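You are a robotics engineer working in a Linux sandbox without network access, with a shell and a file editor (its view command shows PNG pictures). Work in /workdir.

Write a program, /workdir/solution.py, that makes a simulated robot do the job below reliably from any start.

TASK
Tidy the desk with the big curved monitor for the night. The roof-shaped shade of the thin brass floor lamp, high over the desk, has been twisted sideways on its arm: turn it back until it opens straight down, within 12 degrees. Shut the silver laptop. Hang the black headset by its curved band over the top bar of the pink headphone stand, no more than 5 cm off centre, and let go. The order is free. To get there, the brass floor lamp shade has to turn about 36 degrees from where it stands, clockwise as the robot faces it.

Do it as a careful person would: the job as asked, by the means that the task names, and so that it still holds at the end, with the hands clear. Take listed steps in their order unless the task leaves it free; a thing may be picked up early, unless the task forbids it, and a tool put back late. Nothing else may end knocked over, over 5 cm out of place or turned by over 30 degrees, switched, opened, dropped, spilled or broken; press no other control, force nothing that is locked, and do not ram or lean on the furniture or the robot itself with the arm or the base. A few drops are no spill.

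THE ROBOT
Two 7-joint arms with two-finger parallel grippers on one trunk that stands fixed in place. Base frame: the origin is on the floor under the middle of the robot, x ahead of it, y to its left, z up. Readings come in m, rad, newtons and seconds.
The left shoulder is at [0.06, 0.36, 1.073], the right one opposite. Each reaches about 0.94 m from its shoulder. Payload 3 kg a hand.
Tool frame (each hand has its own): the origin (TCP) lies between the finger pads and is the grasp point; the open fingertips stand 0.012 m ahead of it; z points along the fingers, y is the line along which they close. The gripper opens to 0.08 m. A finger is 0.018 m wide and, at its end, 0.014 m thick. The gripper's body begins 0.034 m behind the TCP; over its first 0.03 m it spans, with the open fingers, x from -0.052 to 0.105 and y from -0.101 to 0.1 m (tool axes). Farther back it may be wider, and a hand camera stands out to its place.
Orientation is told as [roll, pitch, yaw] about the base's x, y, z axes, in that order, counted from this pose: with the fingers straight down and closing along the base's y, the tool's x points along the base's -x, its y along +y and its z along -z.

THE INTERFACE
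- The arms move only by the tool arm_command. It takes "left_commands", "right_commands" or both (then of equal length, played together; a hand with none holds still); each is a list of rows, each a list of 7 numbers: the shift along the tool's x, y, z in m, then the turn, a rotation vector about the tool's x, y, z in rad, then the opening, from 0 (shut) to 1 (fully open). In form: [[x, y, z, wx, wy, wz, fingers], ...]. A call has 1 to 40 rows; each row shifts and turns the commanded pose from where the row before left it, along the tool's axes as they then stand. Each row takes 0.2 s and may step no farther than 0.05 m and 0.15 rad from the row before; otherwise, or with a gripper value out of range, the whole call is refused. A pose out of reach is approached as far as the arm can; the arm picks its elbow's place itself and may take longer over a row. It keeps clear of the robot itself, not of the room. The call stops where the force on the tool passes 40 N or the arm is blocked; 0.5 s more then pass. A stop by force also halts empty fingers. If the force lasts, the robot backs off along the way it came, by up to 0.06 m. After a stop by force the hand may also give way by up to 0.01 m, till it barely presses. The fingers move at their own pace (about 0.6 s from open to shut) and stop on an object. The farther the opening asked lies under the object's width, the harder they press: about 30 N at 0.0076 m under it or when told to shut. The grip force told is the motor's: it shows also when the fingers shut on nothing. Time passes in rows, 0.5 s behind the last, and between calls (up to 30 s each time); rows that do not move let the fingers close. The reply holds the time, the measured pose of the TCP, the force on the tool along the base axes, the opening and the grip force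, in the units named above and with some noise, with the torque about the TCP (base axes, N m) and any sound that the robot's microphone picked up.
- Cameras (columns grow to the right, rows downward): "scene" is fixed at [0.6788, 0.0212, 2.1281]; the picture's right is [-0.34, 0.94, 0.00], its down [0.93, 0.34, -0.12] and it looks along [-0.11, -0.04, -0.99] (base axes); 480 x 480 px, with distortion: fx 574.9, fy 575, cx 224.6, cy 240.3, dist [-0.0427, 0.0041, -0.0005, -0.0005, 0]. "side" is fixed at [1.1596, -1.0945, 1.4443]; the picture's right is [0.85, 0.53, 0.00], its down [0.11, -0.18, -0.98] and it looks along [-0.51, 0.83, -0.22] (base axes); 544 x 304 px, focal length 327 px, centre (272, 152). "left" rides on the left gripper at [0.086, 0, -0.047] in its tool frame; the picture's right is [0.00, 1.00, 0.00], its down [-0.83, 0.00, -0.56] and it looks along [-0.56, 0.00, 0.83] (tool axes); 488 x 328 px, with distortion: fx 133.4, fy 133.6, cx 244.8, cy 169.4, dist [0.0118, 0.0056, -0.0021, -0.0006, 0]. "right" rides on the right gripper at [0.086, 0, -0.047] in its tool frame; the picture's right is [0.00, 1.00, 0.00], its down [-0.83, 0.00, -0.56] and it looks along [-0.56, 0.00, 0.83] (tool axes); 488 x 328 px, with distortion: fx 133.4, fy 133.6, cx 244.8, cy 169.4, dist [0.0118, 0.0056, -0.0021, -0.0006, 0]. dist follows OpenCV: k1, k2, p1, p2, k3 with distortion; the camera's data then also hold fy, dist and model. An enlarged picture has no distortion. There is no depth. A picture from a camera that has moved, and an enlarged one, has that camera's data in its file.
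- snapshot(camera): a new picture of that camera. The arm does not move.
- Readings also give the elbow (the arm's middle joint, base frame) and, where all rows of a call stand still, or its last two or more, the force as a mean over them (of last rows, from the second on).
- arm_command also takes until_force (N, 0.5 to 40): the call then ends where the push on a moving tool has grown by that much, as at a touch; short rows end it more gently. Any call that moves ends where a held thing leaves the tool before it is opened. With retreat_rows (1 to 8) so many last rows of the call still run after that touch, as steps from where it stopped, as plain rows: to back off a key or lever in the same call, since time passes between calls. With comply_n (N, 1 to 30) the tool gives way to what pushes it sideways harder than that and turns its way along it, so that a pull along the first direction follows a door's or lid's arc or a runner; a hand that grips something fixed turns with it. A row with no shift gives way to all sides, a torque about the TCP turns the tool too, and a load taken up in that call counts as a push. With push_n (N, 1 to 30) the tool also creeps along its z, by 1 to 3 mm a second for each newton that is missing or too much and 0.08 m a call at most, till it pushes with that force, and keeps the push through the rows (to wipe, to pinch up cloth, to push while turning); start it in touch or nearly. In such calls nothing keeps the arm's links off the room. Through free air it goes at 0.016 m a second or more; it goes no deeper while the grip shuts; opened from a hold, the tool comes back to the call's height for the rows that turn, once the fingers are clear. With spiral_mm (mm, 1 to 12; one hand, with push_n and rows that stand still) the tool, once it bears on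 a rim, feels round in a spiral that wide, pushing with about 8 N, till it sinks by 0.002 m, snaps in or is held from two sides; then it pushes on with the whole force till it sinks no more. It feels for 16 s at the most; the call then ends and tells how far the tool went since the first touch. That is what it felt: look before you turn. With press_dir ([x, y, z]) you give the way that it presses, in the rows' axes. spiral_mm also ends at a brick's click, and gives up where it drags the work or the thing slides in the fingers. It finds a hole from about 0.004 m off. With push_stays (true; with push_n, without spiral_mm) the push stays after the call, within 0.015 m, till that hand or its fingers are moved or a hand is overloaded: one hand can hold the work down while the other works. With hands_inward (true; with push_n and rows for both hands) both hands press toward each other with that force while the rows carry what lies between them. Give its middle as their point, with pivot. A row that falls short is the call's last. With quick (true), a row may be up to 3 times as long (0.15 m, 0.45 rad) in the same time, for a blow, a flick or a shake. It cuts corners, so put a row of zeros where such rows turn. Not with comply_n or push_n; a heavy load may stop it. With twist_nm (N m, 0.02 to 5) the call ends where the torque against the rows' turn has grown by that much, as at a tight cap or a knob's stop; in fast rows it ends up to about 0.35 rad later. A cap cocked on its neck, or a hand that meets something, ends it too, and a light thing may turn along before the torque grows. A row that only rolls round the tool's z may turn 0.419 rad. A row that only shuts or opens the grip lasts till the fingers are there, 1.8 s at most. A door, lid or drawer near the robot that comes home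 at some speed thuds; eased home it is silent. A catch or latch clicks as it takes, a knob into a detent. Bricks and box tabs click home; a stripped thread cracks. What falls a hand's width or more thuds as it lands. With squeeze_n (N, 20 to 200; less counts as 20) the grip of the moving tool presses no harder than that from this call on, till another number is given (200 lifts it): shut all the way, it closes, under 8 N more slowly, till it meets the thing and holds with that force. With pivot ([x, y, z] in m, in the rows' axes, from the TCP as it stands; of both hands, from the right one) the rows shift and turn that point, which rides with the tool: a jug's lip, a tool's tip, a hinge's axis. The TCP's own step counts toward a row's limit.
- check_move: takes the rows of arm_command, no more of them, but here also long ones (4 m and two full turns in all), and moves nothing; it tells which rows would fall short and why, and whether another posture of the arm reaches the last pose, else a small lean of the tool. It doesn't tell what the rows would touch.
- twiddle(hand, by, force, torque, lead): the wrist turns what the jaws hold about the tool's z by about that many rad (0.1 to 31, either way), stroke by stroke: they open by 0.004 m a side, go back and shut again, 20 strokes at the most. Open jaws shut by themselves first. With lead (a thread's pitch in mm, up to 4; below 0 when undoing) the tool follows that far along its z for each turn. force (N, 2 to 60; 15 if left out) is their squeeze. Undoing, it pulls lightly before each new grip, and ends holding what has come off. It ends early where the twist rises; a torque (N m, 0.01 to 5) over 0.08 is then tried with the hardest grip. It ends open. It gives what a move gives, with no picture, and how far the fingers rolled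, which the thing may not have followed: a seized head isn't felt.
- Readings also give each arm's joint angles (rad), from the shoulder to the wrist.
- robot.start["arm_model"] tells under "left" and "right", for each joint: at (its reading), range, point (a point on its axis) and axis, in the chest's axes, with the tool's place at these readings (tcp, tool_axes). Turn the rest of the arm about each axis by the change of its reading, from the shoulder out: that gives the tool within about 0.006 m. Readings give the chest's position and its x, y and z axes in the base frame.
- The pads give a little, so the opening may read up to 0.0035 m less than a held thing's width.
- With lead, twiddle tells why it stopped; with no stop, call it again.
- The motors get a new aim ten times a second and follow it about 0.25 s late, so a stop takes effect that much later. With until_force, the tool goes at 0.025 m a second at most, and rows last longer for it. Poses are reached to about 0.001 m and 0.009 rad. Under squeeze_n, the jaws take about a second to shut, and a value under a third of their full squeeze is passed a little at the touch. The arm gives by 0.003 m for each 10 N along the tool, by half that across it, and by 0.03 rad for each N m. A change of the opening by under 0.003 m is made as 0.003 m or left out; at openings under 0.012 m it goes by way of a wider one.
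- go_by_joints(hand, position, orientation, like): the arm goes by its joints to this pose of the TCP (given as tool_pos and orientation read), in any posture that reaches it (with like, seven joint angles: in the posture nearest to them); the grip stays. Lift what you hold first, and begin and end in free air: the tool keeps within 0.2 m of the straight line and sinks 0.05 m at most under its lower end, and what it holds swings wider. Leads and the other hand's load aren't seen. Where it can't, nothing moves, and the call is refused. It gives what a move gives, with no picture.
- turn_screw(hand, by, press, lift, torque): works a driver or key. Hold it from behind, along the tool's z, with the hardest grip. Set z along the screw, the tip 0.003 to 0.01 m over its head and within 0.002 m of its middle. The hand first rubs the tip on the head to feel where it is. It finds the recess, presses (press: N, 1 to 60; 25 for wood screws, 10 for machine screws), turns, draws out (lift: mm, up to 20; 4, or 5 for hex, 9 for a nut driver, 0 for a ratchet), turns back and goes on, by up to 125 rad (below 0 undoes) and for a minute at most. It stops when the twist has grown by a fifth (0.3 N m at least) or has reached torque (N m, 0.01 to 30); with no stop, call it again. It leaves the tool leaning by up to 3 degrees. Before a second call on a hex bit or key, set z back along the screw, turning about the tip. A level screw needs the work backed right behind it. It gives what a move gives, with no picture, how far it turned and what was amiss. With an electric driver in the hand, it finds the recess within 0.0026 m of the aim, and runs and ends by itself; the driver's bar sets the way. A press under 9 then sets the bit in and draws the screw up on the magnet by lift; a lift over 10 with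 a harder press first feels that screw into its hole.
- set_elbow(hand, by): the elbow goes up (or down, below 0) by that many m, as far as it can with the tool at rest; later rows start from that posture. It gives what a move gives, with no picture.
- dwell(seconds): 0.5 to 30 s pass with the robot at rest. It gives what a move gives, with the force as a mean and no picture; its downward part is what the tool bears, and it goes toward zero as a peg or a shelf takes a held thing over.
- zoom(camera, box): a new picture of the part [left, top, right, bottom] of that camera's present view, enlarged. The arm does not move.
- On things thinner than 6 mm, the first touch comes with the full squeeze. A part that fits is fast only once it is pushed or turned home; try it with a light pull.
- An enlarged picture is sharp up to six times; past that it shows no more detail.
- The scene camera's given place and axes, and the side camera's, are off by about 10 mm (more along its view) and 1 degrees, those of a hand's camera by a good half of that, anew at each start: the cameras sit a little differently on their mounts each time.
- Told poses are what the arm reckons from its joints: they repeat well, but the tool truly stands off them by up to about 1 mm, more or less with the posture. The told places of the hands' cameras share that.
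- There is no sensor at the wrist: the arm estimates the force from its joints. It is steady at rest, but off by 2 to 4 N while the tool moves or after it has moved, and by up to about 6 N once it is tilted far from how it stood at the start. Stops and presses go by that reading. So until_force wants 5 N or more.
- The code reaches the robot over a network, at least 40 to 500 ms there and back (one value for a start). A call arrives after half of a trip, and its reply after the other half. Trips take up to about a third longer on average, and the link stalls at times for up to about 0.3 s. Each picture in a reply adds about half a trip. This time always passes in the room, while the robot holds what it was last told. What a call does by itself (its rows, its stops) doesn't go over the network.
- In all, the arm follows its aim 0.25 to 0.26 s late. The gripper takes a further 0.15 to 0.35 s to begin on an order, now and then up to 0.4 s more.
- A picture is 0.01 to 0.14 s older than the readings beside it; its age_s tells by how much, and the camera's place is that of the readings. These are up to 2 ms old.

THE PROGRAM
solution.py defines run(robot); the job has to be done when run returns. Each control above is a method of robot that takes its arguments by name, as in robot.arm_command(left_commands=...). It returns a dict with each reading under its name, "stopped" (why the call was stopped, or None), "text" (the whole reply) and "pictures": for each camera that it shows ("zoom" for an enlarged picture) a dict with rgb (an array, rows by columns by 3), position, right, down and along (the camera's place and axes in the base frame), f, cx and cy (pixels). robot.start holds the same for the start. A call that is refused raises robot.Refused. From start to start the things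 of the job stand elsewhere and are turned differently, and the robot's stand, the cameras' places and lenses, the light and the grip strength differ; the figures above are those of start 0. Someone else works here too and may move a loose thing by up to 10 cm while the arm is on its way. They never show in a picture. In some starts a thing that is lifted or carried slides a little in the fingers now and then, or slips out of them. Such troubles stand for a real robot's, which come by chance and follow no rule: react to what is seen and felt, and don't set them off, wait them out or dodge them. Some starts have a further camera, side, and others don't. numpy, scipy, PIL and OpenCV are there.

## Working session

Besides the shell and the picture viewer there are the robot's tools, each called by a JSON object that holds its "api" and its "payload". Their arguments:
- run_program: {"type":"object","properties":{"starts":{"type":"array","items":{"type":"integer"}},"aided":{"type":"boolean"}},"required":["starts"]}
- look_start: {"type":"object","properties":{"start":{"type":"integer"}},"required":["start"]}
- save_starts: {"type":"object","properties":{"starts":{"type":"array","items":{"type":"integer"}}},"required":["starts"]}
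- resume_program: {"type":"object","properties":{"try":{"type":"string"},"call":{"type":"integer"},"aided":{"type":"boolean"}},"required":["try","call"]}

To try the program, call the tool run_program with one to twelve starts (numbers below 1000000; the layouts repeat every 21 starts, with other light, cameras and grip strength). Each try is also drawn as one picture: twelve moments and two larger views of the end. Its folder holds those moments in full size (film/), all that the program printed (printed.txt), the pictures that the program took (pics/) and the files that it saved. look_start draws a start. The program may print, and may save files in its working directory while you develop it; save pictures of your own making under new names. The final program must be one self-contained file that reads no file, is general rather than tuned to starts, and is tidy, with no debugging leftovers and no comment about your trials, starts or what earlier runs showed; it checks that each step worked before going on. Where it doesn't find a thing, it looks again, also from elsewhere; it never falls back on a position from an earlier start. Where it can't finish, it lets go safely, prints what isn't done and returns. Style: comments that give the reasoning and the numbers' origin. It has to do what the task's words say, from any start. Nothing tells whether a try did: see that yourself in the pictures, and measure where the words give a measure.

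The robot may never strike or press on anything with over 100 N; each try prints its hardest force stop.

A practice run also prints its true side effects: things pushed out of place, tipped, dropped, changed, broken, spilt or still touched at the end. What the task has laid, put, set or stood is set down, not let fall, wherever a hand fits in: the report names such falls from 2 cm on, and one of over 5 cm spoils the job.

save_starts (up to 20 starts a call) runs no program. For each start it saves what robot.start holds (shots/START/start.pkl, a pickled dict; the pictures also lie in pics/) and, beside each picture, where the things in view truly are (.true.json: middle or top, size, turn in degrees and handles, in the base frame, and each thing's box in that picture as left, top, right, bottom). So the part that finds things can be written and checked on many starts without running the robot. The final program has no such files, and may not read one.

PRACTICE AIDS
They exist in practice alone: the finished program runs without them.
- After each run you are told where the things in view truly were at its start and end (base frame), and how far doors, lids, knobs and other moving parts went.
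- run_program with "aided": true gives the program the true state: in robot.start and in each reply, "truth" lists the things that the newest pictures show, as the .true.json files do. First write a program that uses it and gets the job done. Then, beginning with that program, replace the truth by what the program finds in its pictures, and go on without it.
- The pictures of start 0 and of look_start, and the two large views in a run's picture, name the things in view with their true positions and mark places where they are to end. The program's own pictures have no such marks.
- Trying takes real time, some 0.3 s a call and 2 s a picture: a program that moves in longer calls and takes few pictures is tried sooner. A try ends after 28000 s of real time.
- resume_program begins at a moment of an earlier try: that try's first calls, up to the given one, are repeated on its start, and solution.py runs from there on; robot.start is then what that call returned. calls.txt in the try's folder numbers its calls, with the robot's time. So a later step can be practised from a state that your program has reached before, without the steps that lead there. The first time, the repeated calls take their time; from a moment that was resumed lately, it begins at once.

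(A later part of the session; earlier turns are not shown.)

{"api": "run_program", "payload": {"starts": [2,4,8,9,10,11,12,13], "aided": true}}

```text
start 2: the program ran to its end; ended at 62 s after 33 calls; force stops 0; side effects: none; picture: runs/007_start2/film.png
truly, at the start (base frame, m): brass floor lamp shade middle [0.661, 0.017, 1.32], turned to -36.0 degrees (shut -40.0, open 40.0); silver laptop lid middle [0.735, -0.292, 0.844], turned to 104.1 degrees (shut 0.0, open 130.0); headset middle [0.37, -0.046, 0.813], turned 0.0 degrees; headphone stand middle [0.478, 0.17, 0.812], turned -90.0 degrees
truly, at the end (base frame, m): brass floor lamp shade middle [0.661, 0.017, 1.32], turned to -36.0 degrees (shut -40.0, open 40.0); silver laptop lid middle [0.61, -0.225, 0.739], turned to -0.0 degrees (shut 0.0, open 130.0); headset middle [0.488, 0.17, 0.828], turned 90.0 degrees; headphone stand middle [0.478, 0.17, 0.812], turned -90.0 degrees; silver laptop middle [0.61, -0.225, 0.726], turned -118.0 degrees; silver laptop power button middle [0.624, -0.4, 0.733], slid to -0.0 (shut 0.0, open 0.002); desk calendar middle [0.65, 0.09, 0.79], turned -100.0 degrees; mist diffuser mist button middle [0.617, -0.537, 0.706], slid to -0.0 (shut 0.0, open 0.002); mist diffuser lid middle [0.55, -0.575, 0.767], turned to -0.0 degrees (shut 0.0, open 100.0); curved monitor middle [0.685, 0.444, 1.06], turned -79.0 degrees; mist diffuser middle [0.55, -0.575, 0.702], turned 120.0 degrees; coiled charging lead middle [0.775, 0.175, 0.728], turned -92.0 degrees
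truly, parts that move: brass floor lamp shade turns from -40 (shut) to 40 (open) degrees: -36 at the start, -36 to -36 on the way, -36 at the end; silver laptop lid turns from 0 (shut) to 130 (open) degrees: 104.1 at the start, -0 to 104.1 on the way, -0 at the end; silver laptop power button slides from 0 (shut) to 2 (open) mm: -0 at the start, -0 to -0 on the way, -0 at the end; mist diffuser lid turns from 0 (shut) to 100 (open) degrees: -0 at the start, -0 to -0 on the way, -0 at the end; mist diffuser mist button slides from 0 (shut) to 2 (open) mm: -0 at the start, -0 to -0 on the way, -0 at the end

start 4: the program ran to its end; ended at 56 s after 33 calls; force stops 0; side effects: none; picture: runs/007_start4/film.png
truly, at the start (base frame, m): brass floor lamp shade middle [0.711, -0.033, 1.32], turned to -36.0 degrees (shut -40.0, open 40.0); silver laptop lid middle [0.786, -0.342, 0.844], turned to 104.1 degrees (shut 0.0, open 130.0); headset middle [0.45, -0.015, 0.813], turned -86.0 degrees; headphone stand middle [0.528, 0.12, 0.812], turned -90.0 degrees
truly, at the end (base frame, m): brass floor lamp shade middle [0.711, -0.033, 1.32], turned to -36.0 degrees (shut -40.0, open 40.0); silver laptop lid middle [0.657, -0.274, 0.739], turned to -0.0 degrees (shut 0.0, open 130.0); headset middle [0.538, 0.12, 0.828], turned -90.0 degrees; headphone stand middle [0.528, 0.12, 0.812], turned -90.0 degrees; silver laptop middle [0.657, -0.274, 0.726], turned -118.0 degrees; silver laptop power button middle [0.67, -0.449, 0.733], slid to -0.0 (shut 0.0, open 0.002); desk calendar middle [0.7, 0.04, 0.79], turned -100.0 degrees; mist diffuser mist button middle [0.667, -0.586, 0.706], slid to -0.0 (shut 0.0, open 0.002); mist diffuser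 lid middle [0.6, -0.625, 0.767], turned to -0.0 degrees (shut 0.0, open 100.0); mist diffuser middle [0.6, -0.625, 0.702], turned 120.0 degrees; curved monitor middle [0.735, 0.394, 1.06], turned -79.0 degrees; coiled charging lead middle [0.825, 0.125, 0.728], turned -92.0 degrees
truly, parts that move: brass floor lamp shade turns from -40 (shut) to 40 (open) degrees: -36 at the start, -36 to -36 on the way, -36 at the end; silver laptop lid turns from 0 (shut) to 130 (open) degrees: 104.1 at the start, -0 to 104.1 on the way, -0 at the end; silver laptop power button slides from 0 (shut) to 2 (open) mm: -0 at the start, -0 to -0 on the way, -0 at the end; mist diffuser lid turns from 0 (shut) to 100 (open) degrees: -0 at the start, -0 to -0 on the way, -0 at the end; mist diffuser mist button slides from 0 (shut) to 2 (open) mm: -0 at the start, -0 to -0 on the way, -0 at the end

start 8: the program ran to its end; ended at 59 s after 33 calls; force stops 0; side effects: none; picture: runs/007_start8/film.png
truly, at the start (base frame, m): brass floor lamp shade middle [0.661, -0.083, 1.32], turned to -36.0 degrees (shut -40.0, open 40.0); silver laptop lid middle [0.736, -0.392, 0.844], turned to 104.1 degrees (shut 0.0, open 130.0); headset middle [0.359, -0.178, 0.813], turned 178.0 degrees; headphone stand middle [0.478, 0.07, 0.812], turned -90.0 degrees
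truly, at the end (base frame, m): brass floor lamp shade middle [0.661, -0.083, 1.32], turned to -36.0 degrees (shut -40.0, open 40.0); silver laptop lid middle [0.61, -0.325, 0.739], turned to -0.0 degrees (shut 0.0, open 130.0); headset middle [0.488, 0.071, 0.828], turned -90.0 degrees; headphone stand middle [0.478, 0.07, 0.812], turned -90.0 degrees; silver laptop middle [0.61, -0.325, 0.726], turned -118.0 degrees; silver laptop power button middle [0.624, -0.5, 0.733], slid to -0.0 (shut 0.0, open 0.002); desk calendar middle [0.65, -0.01, 0.79], turned -100.0 degrees; mist diffuser mist button middle [0.617, -0.636, 0.706], slid to -0.0 (shut 0.0, open 0.002); curved monitor middle [0.685, 0.344, 1.06], turned -79.0 degrees; mist diffuser lid middle [0.55, -0.675, 0.767], turned to -0.0 degrees (shut 0.0, open 100.0); mist diffuser middle [0.55, -0.675, 0.702], turned 120.0 degrees; coiled charging lead middle [0.775, 0.075, 0.728], turned -92.0 degrees
truly, parts that move: brass floor lamp shade turns from -40 (shut) to 40 (open) degrees: -36 at the start, -36 to -36 on the way, -36 at the end; silver laptop lid turns from 0 (shut) to 130 (open) degrees: 104.1 at the start, -0 to 104.3 on the way, -0 at the end; silver laptop power button slides from 0 (shut) to 2 (open) mm: -0 at the start, -0 to -0 on the way, -0 at the end; mist diffuser lid turns from 0 (shut) to 100 (open) degrees: -0 at the start, -0 to -0 on the way, -0 at the end; mist diffuser mist button slides from 0 (shut) to 2 (open) mm: -0 at the start, -0 to -0 on the way, -0 at the end

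start 9: the program ran to its end; ended at 61 s after 33 calls; force stops 0; side effects: none; picture: runs/007_start9/film.png
truly, at the start (base frame, m): brass floor lamp shade middle [0.661, -0.033, 1.32], turned to -36.0 degrees (shut -40.0, open 40.0); silver laptop lid middle [0.735, -0.342, 0.844], turned to 104.1 degrees (shut 0.0, open 130.0); headset middle [0.415, -0.001, 0.813], turned 93.0 degrees; headphone stand middle [0.478, 0.12, 0.812], turned -90.0 degrees
truly, at the end (base frame, m): brass floor lamp shade middle [0.661, -0.033, 1.32], turned to -36.0 degrees (shut -40.0, open 40.0); silver laptop lid middle [0.609, -0.275, 0.739], turned to 0.2 degrees (shut 0.0, open 130.0); headset middle [0.488, 0.12, 0.828], turned 90.0 degrees; headphone stand middle [0.478, 0.12, 0.812], turned -90.0 degrees; silver laptop middle [0.609, -0.275, 0.726], turned -118.0 degrees; silver laptop power button middle [0.624, -0.45, 0.733], slid to -0.0 (shut 0.0, open 0.002); desk calendar middle [0.65, 0.04, 0.79], turned -100.0 degrees; mist diffuser mist button middle [0.617, -0.587, 0.706], slid to -0.0 (shut 0.0, open 0.002); curved monitor middle [0.685, 0.394, 1.06], turned -79.0 degrees; mist diffuser lid middle [0.55, -0.625, 0.767], turned to -0.0 degrees (shut 0.0, open 100.0); mist diffuser middle [0.55, -0.625, 0.702], turned 120.0 degrees; coiled charging lead middle [0.775, 0.125, 0.728], turned -92.0 degrees
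truly, parts that move: brass floor lamp shade turns from -40 (shut) to 40 (open) degrees: -36 at the start, -36 to -36 on the way, -36 at the end; silver laptop lid turns from 0 (shut) to 130 (open) degrees: 104.1 at the start, 0.2 to 104.1 on the way, 0.2 at the end; silver laptop power button slides from 0 (shut) to 2 (open) mm: -0 at the start, -0 to -0 on the way, -0 at the end; mist diffuser lid turns from 0 (shut) to 100 (open) degrees: -0 at the start, -0 to -0 on the way, -0 at the end; mist diffuser mist button slides from 0 (shut) to 2 (open) mm: -0 at the start, -0 to -0 on the way, -0 at the end

start 10: the program ran to its end; ended at 57 s after 33 calls; force stops 0; side effects: none; picture: runs/007_start10/film.png
truly, at the start (base frame, m): brass floor lamp shade middle [0.611, -0.033, 1.32], turned to -36.0 degrees (shut -40.0, open 40.0); silver laptop lid middle [0.686, -0.342, 0.844], turned to 104.1 degrees (shut 0.0, open 130.0); headset middle [0.312, -0.056, 0.813], turned -5.0 degrees; headphone stand middle [0.428, 0.12, 0.812], turned -90.0 degrees; brass floor lamp switch middle [0.741, -0.04, 1.337], turned to -12.0 degrees (shut -12.0, open 12.0)
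truly, at the end (base frame, m): brass floor lamp shade middle [0.611, -0.033, 1.32], turned to -36.0 degrees (shut -40.0, open 40.0); silver laptop lid middle [0.56, -0.275, 0.739], turned to -0.0 degrees (shut 0.0, open 130.0); headset middle [0.438, 0.121, 0.828], turned 90.0 degrees; headphone stand middle [0.428, 0.12, 0.812], turned -90.0 degrees; silver laptop middle [0.56, -0.275, 0.726], turned -118.0 degrees; silver laptop power button middle [0.574, -0.45, 0.733], slid to -0.0 (shut 0.0, open 0.002); desk calendar middle [0.6, 0.04, 0.79], turned -100.0 degrees; curved monitor middle [0.635, 0.394, 1.06], turned -79.0 degrees; mist diffuser mist button middle [0.567, -0.586, 0.706], slid to -0.0 (shut 0.0, open 0.002); mist diffuser lid middle [0.5, -0.625, 0.767], turned to -0.0 degrees (shut 0.0, open 100.0); mist diffuser middle [0.5, -0.625, 0.702], turned 120.0 degrees; coiled charging lead middle [0.725, 0.125, 0.728], turned -92.0 degrees
truly, parts that move: brass floor lamp shade turns from -40 (shut) to 40 (open) degrees: -36 at the start, -36 to -36 on the way, -36 at the end; silver laptop lid turns from 0 (shut) to 130 (open) degrees: 104.1 at the start, -0 to 104.3 on the way, -0 at the end; brass floor lamp switch turns from -12 (shut) to 12 (open) degrees: -12 at the start, -12 to -12 on the way, -12 at the end; silver laptop power button slides from 0 (shut) to 2 (open) mm: -0 at the start, -0 to -0 on the way, -0 at the end; mist diffuser lid turns from 0 (shut) to 100 (open) degrees: -0 at the start, -0 to -0 on the way, -0 at the end; mist diffuser mist button slides from 0 (shut) to 2 (open) mm: -0 at the start, -0 to -0 on the way, -0 at the end

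start 11: the program ran to its end; ended at 58 s after 33 calls; force stops 0; side effects: none; picture: runs/007_start11/film.png
truly, at the start (base frame, m): brass floor lamp shade middle [0.661, 0.017, 1.32], turned to -36.0 degrees (shut -40.0, open 40.0); silver laptop lid middle [0.735, -0.292, 0.844], turned to 104.1 degrees (shut 0.0, open 130.0); headset middle [0.389, 0.052, 0.813], turned 97.0 degrees; headphone stand middle [0.478, 0.17, 0.812], turned -90.0 degrees
truly, at the end (base frame, m): brass floor lamp shade middle [0.661, 0.017, 1.32], turned to -36.0 degrees (shut -40.0, open 40.0); silver laptop lid middle [0.61, -0.225, 0.74], turned to 0.3 degrees (shut 0.0, open 130.0); headset middle [0.488, 0.17, 0.828], turned 90.0 degrees; headphone stand middle [0.478, 0.17, 0.812], turned -90.0 degrees; silver laptop middle [0.61, -0.225, 0.726], turned -118.0 degrees; silver laptop power button middle [0.624, -0.4, 0.733], slid to -0.0 (shut 0.0, open 0.002); desk calendar middle [0.65, 0.09, 0.79], turned -100.0 degrees; mist diffuser mist button middle [0.617, -0.537, 0.706], slid to -0.0 (shut 0.0, open 0.002); mist diffuser lid middle [0.55, -0.575, 0.767], turned to -0.0 degrees (shut 0.0, open 100.0); curved monitor middle [0.685, 0.444, 1.06], turned -79.0 degrees; mist diffuser middle [0.55, -0.575, 0.702], turned 120.0 degrees; coiled charging lead middle [0.775, 0.175, 0.728], turned -92.0 degrees
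truly, parts that move: brass floor lamp shade turns from -40 (shut) to 40 (open) degrees: -36 at the start, -36 to -36 on the way, -36 at the end; silver laptop lid turns from 0 (shut) to 130 (open) degrees: 104.1 at the start, 0.3 to 104.2 on the way, 0.3 at the end; silver laptop power button slides from 0 (shut) to 2 (open) mm: -0 at the start, -0 to -0 on the way, -0 at the end; mist diffuser mist button slides from 0 (shut) to 2 (open) mm: -0 at the start, -0 to -0 on the way, -0 at the end; mist diffuser lid turns from 0 (shut) to 100 (open) degrees: -0 at the start, -0 to -0 on the way, -0 at the end

start 12: the program ran to its end; ended at 72 s after 33 calls; force stops 0; side effects: none; picture: runs/007_start12/film.png
truly, at the start (base frame, m): brass floor lamp shade middle [0.611, -0.033, 1.32], turned to -36.0 degrees (shut -40.0, open 40.0); silver laptop lid middle [0.686, -0.342, 0.844], turned to 104.1 degrees (shut 0.0, open 130.0); headset middle [0.313, -0.146, 0.813], turned -1.0 degrees; headphone stand middle [0.428, 0.12, 0.812], turned -90.0 degrees
truly, at the end (base frame, m): brass floor lamp shade middle [0.611, -0.033, 1.32], turned to -36.0 degrees (shut -40.0, open 40.0); silver laptop lid middle [0.56, -0.275, 0.741], turned to 0.8 degrees (shut 0.0, open 130.0); headset middle [0.438, 0.119, 0.828], turned 90.0 degrees; headphone stand middle [0.428, 0.12, 0.812], turned -90.0 degrees; silver laptop middle [0.56, -0.275, 0.726], turned -118.0 degrees; silver laptop power button middle [0.574, -0.45, 0.733], slid to -0.0 (shut 0.0, open 0.002); desk calendar middle [0.6, 0.04, 0.79], turned -100.0 degrees; curved monitor middle [0.635, 0.394, 1.06], turned -78.0 degrees; mist diffuser mist button middle [0.567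, -0.586, 0.706], slid to -0.0 (shut 0.0, open 0.002); mist diffuser lid middle [0.5, -0.625, 0.767], turned to -0.0 degrees (shut 0.0, open 100.0); mist diffuser middle [0.5, -0.625, 0.702], turned 120.0 degrees
truly, parts that move: brass floor lamp shade turns from -40 (shut) to 40 (open) degrees: -36 at the start, -36 to -36 on the way, -36 at the end; silver laptop lid turns from 0 (shut) to 130 (open) degrees: 104.1 at the start, 0.8 to 104.1 on the way, 0.8 at the end; silver laptop power button slides from 0 (shut) to 2 (open) mm: -0 at the start, -0 to -0 on the way, -0 at the end; mist diffuser lid turns from 0 (shut) to 100 (open) degrees: -0 at the start, -0 to -0 on the way, -0 at the end; mist diffuser mist button slides from 0 (shut) to 2 (open) mm: -0 at the start, -0 to -0 on the way, -0 at the end

start 13: the program ran to its end; ended at 65 s after 33 calls; force stops 0; side effects: none; picture: runs/007_start13/film.png
truly, at the start (base frame, m): brass floor lamp shade middle [0.611, -0.033, 1.32], turned to -36.0 degrees (shut -40.0, open 40.0); silver laptop lid middle [0.685, -0.342, 0.844], turned to 104.1 degrees (shut 0.0, open 130.0); headset middle [0.317, -0.101, 0.813], turned -177.0 degrees; headphone stand middle [0.428, 0.12, 0.812], turned -90.0 degrees
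truly, at the end (base frame, m): brass floor lamp shade middle [0.611, -0.033, 1.32], turned to -36.0 degrees (shut -40.0, open 40.0); silver laptop lid middle [0.559, -0.275, 0.74], turned to 0.4 degrees (shut 0.0, open 130.0); headset middle [0.438, 0.121, 0.828], turned -90.0 degrees; headphone stand middle [0.428, 0.12, 0.812], turned -90.0 degrees; silver laptop middle [0.559, -0.275, 0.726], turned -118.0 degrees; silver laptop power button middle [0.574, -0.45, 0.733], slid to -0.0 (shut 0.0, open 0.002); desk calendar middle [0.6, 0.04, 0.79], turned -100.0 degrees; curved monitor middle [0.635, 0.394, 1.06], turned -79.0 degrees; mist diffuser mist button middle [0.567, -0.587, 0.706], slid to -0.0 (shut 0.0, open 0.002); mist diffuser lid middle [0.5, -0.625, 0.767], turned to -0.0 degrees (shut 0.0, open 100.0); mist diffuser middle [0.5, -0.625, 0.702], turned 120.0 degrees
truly, parts that move: brass floor lamp shade turns from -40 (shut) to 40 (open) degrees: -36 at the start, -36 to -36 on the way, -36 at the end; silver laptop lid turns from 0 (shut) to 130 (open) degrees: 104.1 at the start, 0.4 to 104.1 on the way, 0.4 at the end; silver laptop power button slides from 0 (shut) to 2 (open) mm: -0 at the start, -0 to -0 on the way, -0 at the end; mist diffuser lid turns from 0 (shut) to 100 (open) degrees: -0 at the start, -0 to -0 on the way, -0 at the end; mist diffuser mist button slides from 0 (shut) to 2 (open) mm: -0 at the start, -0 to -0 on the way, -0 at the end
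```

```bash
cd /workdir; for s in 2 4 8 9 10 11 12 13; do echo "== $s"; grep -E '^HS (above|shut|lift|stage|over|down|end)' runs/007_start$s/log.txt | sed -E 's/np.float64//g' | cut -c1-125 | awk 'NR==1||/lift|over|end|above/' ; grep -E '^LID (swing|low|home|z)' runs/007_start$s/log.txt | cut -c1-90 | tr '\n' ';'; echo; done; grep -E '^(left|right) t' runs/007_start12/log.txt | cut -c1-170
```

```text
== 2
HS above ([0.37, -0.046, 0.813], 0.0, 0, 'inhand', [0.028, 0.002, 0.178]) [0.478, 0.17, 0.812] 0.0799
HS lift ([0.369, -0.047, 0.845], 0.0, 1, 'inhand', [0.027, -0.001, 0.079]) [0.478, 0.17, 0.812] 0.0158
HS over ([0.487, 0.17, 0.845], 90.0, 0, 'inhand', [0.028, -0.001, 0.078]) [0.478, 0.17, 0.812] 0.0158
HS end ([0.488, 0.17, 0.828], 90.0, 0, 'inhand', [0.026, -0.002, 0.158]) [0.478, 0.17, 0.812] 0.0637
LID swing 78.1 [0. 0. 0.] [ 2.  -2.8 24.4] 0.0063 None;LID swing 50.8 [0. 0. 0.] [-2.   3.5 23. ] 0.005 None;LID low 4.9 [0. 0. 0.] [-3.9  1.9  9.1] 0.0 None;LID home -0.0 [0. 0. 0.] [-5.6  1.9 12.8] 0.0 None;LID z [ 0.5403 -0.1879  0.7537];
== 4
HS above ([0.45, -0.015, 0.813], -86.0, 0, 'inhand', [0.027, -0.001, 0.179]) [0.528, 0.12, 0.812] 0.0801
HS lift ([0.449, -0.014, 0.845], -86.0, 0, 'inhand', [0.029, 0.001, 0.079]) [0.528, 0.12, 0.812] 0.0157
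HS over ([0.536, 0.119, 0.845], -90.0, 0, 'inhand', [0.029, -0.0, 0.079]) [0.528, 0.12, 0.812] 0.0157
HS end ([0.538, 0.12, 0.828], -90.0, 1, 'inhand', [0.027, -0.0, 0.159]) [0.528, 0.12, 0.812] 0.0637
LID swing 77.6 [0. 0. 0.] [ 2.9 -3.3 20.1] 0.0059 None;LID swing 49.8 [-4.  1.  0.] [-2.7 -1.5 21.5] 0.0049 None;LID low 5.3 [-4.  1.  0.] [-3.5 -0.1 10.4] 0.0 None;LID home -0.0 [-4.  1.  0.] [-3.9  0.3 12.4] 0.0 None;LID z [ 0.591  -0.2364  0.7537];
== 8
HS above ([0.359, -0.178, 0.813], 178.0, 0, 'inhand', [0.028, 0.0, 0.178]) [0.478, 0.07, 0.812] 0.08
HS lift ([0.36, -0.177, 0.844], 178.0, 0, 'inhand', [0.028, 0.001, 0.079]) [0.478, 0.07, 0.812] 0.0158
HS over ([0.486, 0.072, 0.843], -90.0, 0, 'inhand', [0.028, 0.001, 0.079]) [0.478, 0.07, 0.812] 0.0158
HS end ([0.488, 0.071, 0.828], -90.0, 1, 'inhand', [0.027, -0.001, 0.159]) [0.478, 0.07, 0.812] 0.0638
LID swing 77.5 [0. 0. 0.] [-2.4 -2.7 21.5] 0.0058 None;LID swing 50.9 [0. 0. 0.] [-7.4  5.9 17.4] 0.005 None;LID low 4.3 [0. 0. 0.] [-1.5  1.8  3.9] 0.0 None;LID home -0.0 [0. 0. 0.] [-6.4  1.9 24.3] 0.0 None;LID z [ 0.541  -0.2881  0.7537];
== 9
HS above ([0.415, -0.001, 0.813], 93.0, 0, 'inhand', [0.027, -0.001, 0.179]) [0.478, 0.12, 0.812] 0.0801
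HS lift ([0.415, -0.001, 0.845], 93.0, 0, 'inhand', [0.028, -0.0, 0.078]) [0.478, 0.12, 0.812] 0.0158
HS over ([0.487, 0.12, 0.846], 90.0, 0, 'inhand', [0.028, 0.0, 0.078]) [0.478, 0.12, 0.812] 0.0158
HS end ([0.488, 0.12, 0.828], 90.0, 0, 'inhand', [0.027, 0.0, 0.159]) [0.478, 0.12, 0.812] 0.0638
LID swing 77.1 [-1.  0.  0.] [ 1.1 -4.2 23.9] 0.0058 None;LID swing 49.6 [-1.  0.  0.] [-1.7 -0.4 21.4] 0.0054 None;LID low 4.7 [-1.  0.  0.] [-4.2  1.5 11.4] 0.0 None;LID home 0.3 [-1.  0.  0.] [-5.1  2.9 11. ] 0.0 None;LID z [ 0.5406 -0.2371  0.756 ];
== 10
HS above ([0.312, -0.056, 0.813], -5.0, 0, 'inhand', [0.028, 0.0, 0.178]) [0.428, 0.12, 0.812] 0.0799
HS lift ([0.312, -0.055, 0.844], -5.0, 0, 'inhand', [0.029, 0.001, 0.079]) [0.428, 0.12, 0.812] 0.0158
HS over ([0.435, 0.121, 0.845], 90.0, 0, 'inhand', [0.029, -0.0, 0.079]) [0.428, 0.12, 0.812] 0.0158
HS end ([0.438, 0.121, 0.828], 90.0, 3, 'inhand', [0.026, 0.0, 0.159]) [0.428, 0.12, 0.812] 0.0638
LID swing 78.1 [0. 0. 0.] [-0.6 -3.7 22.1] 0.006 None;LID swing 50.9 [0. 0. 0.] [-4.5  1.6 20.9] 0.005 None;LID low 4.6 [0. 0. 0.] [-2.9  2.7  5.3] 0.0 None;LID home -0.0 [0. 0. 0.] [-4.8  1.6 16.3] 0.0 None;LID z [ 0.49   -0.2376  0.7536];
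== 11
HS above ([0.389, 0.052, 0.813], 97.0, 0, 'inhand', [0.027, -0.001, 0.178]) [0.478, 0.17, 0.812] 0.0799
HS lift ([0.389, 0.053, 0.844], 97.0, 0, 'inhand', [0.028, 0.0, 0.08]) [0.478, 0.17, 0.812] 0.0155
HS over ([0.486, 0.17, 0.845], 90.0, 0, 'inhand', [0.029, 0.001, 0.079]) [0.478, 0.17, 0.812] 0.0155
HS end ([0.488, 0.17, 0.828], 90.0, 2, 'inhand', [0.027, 0.0, 0.159]) [0.478, 0.17, 0.812] 0.0636
LID swing 78.3 [0. 0. 0.] [ 1.6 -1.4 23.1] 0.0059 None;LID swing 50.7 [0. 0. 0.] [-4.2  1.2 20.9] 0.0048 None;LID low 5.0 [0. 0. 0.] [-9.1  1.6 11.7] 0.0 None;LID home 0.4 [0. 0. 0.] [-6.1  3.  10.9] 0.0 None;LID z [ 0.5399 -0.1873  0.7548];
== 12
HS above ([0.313, -0.146, 0.813], -1.0, 0, 'inhand', [0.028, 0.001, 0.179]) [0.428, 0.12, 0.812] 0.08
HS lift ([0.313, -0.147, 0.845], -1.0, 0, 'inhand', [0.027, -0.0, 0.078]) [0.428, 0.12, 0.812] 0.0158
HS over ([0.438, 0.12, 0.845], 90.0, 0, 'inhand', [0.028, -0.0, 0.079]) [0.428, 0.12, 0.812] 0.0158
HS end ([0.438, 0.119, 0.828], 90.0, 0, 'inhand', [0.029, -0.001, 0.158]) [0.428, 0.12, 0.812] 0.0638
LID swing 78.0 [0. 0. 0.] [ 3.8 -5.5 25.6] 0.0062 None;LID swing 50.7 [0. 0. 0.] [-2.2 -0.1 22.1] 0.005 None;LID low 4.9 [0. 0. 0.] [-6.1  1.1 13.2] 0.0 None;LID home 0.9 [0. 0. 0.] [-6.   1.9 15.3] 0.0 None;LID z [ 0.4902 -0.2374  0.7568];
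== 13
HS above ([0.317, -0.101, 0.813], -177.0, 0, 'inhand', [0.027, 0.0, 0.178]) [0.428, 0.12, 0.812] 0.08
HS lift ([0.316, -0.102, 0.844], -177.0, 0, 'inhand', [0.027, -0.0, 0.08]) [0.428, 0.12, 0.812] 0.0158
HS over ([0.437, 0.122, 0.843], -90.0, 0, 'inhand', [0.028, 0.001, 0.08]) [0.428, 0.12, 0.812] 0.0158
HS end ([0.438, 0.121, 0.828], -90.0, 0, 'inhand', [0.027, -0.001, 0.158]) [0.428, 0.12, 0.812] 0.0638
LID swing 77.8 [0. 0. 0.] [ 2.6 -4.4 24.2] 0.006 None;LID swing 50.1 [0. 0. 0.] [ 1.5  2.5 22. ] 0.005 None;LID low 4.8 [-1.  0.  0.] [-5.9  3.  10.8] 0.0 None;LID home 0.4 [-1.  0.  0.] [-4.7  3.6 10.2] 0.0 None;LID z [ 0.4896 -0.2373  0.7555];
right t 1.9 p [ 0.3002 -0.4195  1.35  ] err 0.0005 0.004 F [ 0.1 -1.1  0.4] M [ 0.04 -0.13 -0.01] gap 0.08 q [0.07, -0.83, -0.14, 2.04, -0.11, 1.93, -0.06]
left t 5.8 p [ 0.3115 -0.1744  0.9917] err 0.0011 0.003 F [-0.3  0.9 -0.8] M [-0.06 -0.12 -0.13] gap 0.08 q [0.74, 0.23, 0.41, 2.01, -0.11, 0.93, -0.38]
left t 8.6 p [ 0.3128 -0.1735  0.8913] err 0.0006 0.002 F [ 0.4 -0.6 -0.5] M [0.07 0.01 0.01] gap 0.08 q [0.76, 0.4, 0.37, 2.06, -0.21, 0.72, -0.32]
left t 13.4 p [ 0.313  -0.174   0.9229] err 0.0008 0.003 F [ 0.7  0.1 -3.7] M [-0.07 -0.05 -0.07] gap 0.0158 q [0.75, 0.34, 0.39, 2.05, -0.18, 0.78, -0.34]
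left t 17.4 p [ 0.4654 -0.1462  0.9244] err 0.0009 0.009 F [-0.5 -0.8 -2.6] M [-0.03 -0.1  -0.12] gap 0.0158 q [0.86, 0.46, 0.04, 1.82, -0.03, 0.86, 0.91]
left t 21.8 p [0.4657 0.1199 0.9239] err 0.0005 0.009 F [-1.  -1.5 -2.7] M [ 0.14 -0.16 -0.05] gap 0.0158 q [0.6, 0.01, -0.07, 2.48, 0.0, 0.65, 0.53]
left t 25.6 p [0.4653 0.1191 0.9067] err 0.0088 0.000 F [ 0.5  0.4 -0.7] M [-0.02 -0.07 -0.1 ] gap 0.0158 q [0.6, 0.05, -0.06, 2.49, 0.0, 0.6, 0.53]
left t 31.3 p [0.4659 0.1196 0.9866] err 0.0009 0.001 F [-0.2  0.6 -1.2] M [-0.13 -0.07 -0.04] gap 0.0638 q [0.59, -0.11, -0.06, 2.44, -0.02, 0.81, 0.55]
left t 35.5 p [0.3312 0.3506 1.1996] err 0.0014 0.002 F [ 0.  -0.4 -0.4] M [-0.04  0.   -0.05] gap 0.0638 q [0.39, -0.96, -0.22, 2.5, -0.18, 1.57, 0.26]
right t 40.2 p [ 0.7179 -0.3593  0.9875] err 0.0005 0.002 F [-1.7 -0.6  0.9] M [ 0.16 -0.25 -0.02] gap 0.04 q [-0.03, 0.41, 0.04, 1.72, -0.02, 1.01, 2.07]
right t 41.9 p [ 0.7071 -0.3525  0.9407] err 0.0011 0.004 F [ 0.  -0.4  1.3] M [ 0.08 -0.13  0.12] gap 0.04 q [-0.04, 0.48, 0.05, 1.71, 0.03, 1.04, 2.05]
right t 51.9 p [ 0.6226 -0.3083  0.9421] err 0.0019 0.015 F [ 3.8 -5.5 25.6] M [0.67 0.46 0.03] gap 0.0062 q [1.11, 0.28, -0.99, 2.33, 0.16, 0.43, 2.09]
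right t 58.1 p [ 0.5437 -0.2662  0.9   ] err 0.0056 0.021 F [-2.2 -0.1 22.1] M [ 0.22 -0.28  0.  ] gap 0.005 q [1.67, 0.6, -1.18, 2.66, 0.62, -0.11, 2.09]
right t 61.4 p [ 0.5228 -0.2576  0.9309] err 0.0082 0.019 F [ 0.3 -2.1 -0.9] M [ 0.04 -0.17  0.06] gap 0.032 q [1.96, 0.65, -1.41, 2.69, 0.78, 0.07, 1.96]
right t 63.8 p [ 0.5696 -0.2808  0.9229] err 0.0010 0.004 F [ 0.7 -2.   1.6] M [ 0.19 -0.1   0.06] gap 0.0 q [1.47, 0.53, -1.33, 2.29, 0.71, 0.85, 1.72]
right t 68.2 p [ 0.4907 -0.2377  0.7708] err 0.0039 0.005 F [-6.1  1.1 13.2] M [ 0.44  0.34 -0.05] gap 0.0 q [1.31, 0.66, -0.87, 2.43, 1.14, 0.54, 1.54]
right t 71.6 p [ 0.4924 -0.2392  0.8535] err 0.0044 0.003 F [-0.7 -1.8 -0.9] M [ 0.17 -0.07 -0.1 ] gap 0.0 q [1.59, 0.48, -1.22, 2.51, 0.84, 0.62, 1.74]
```

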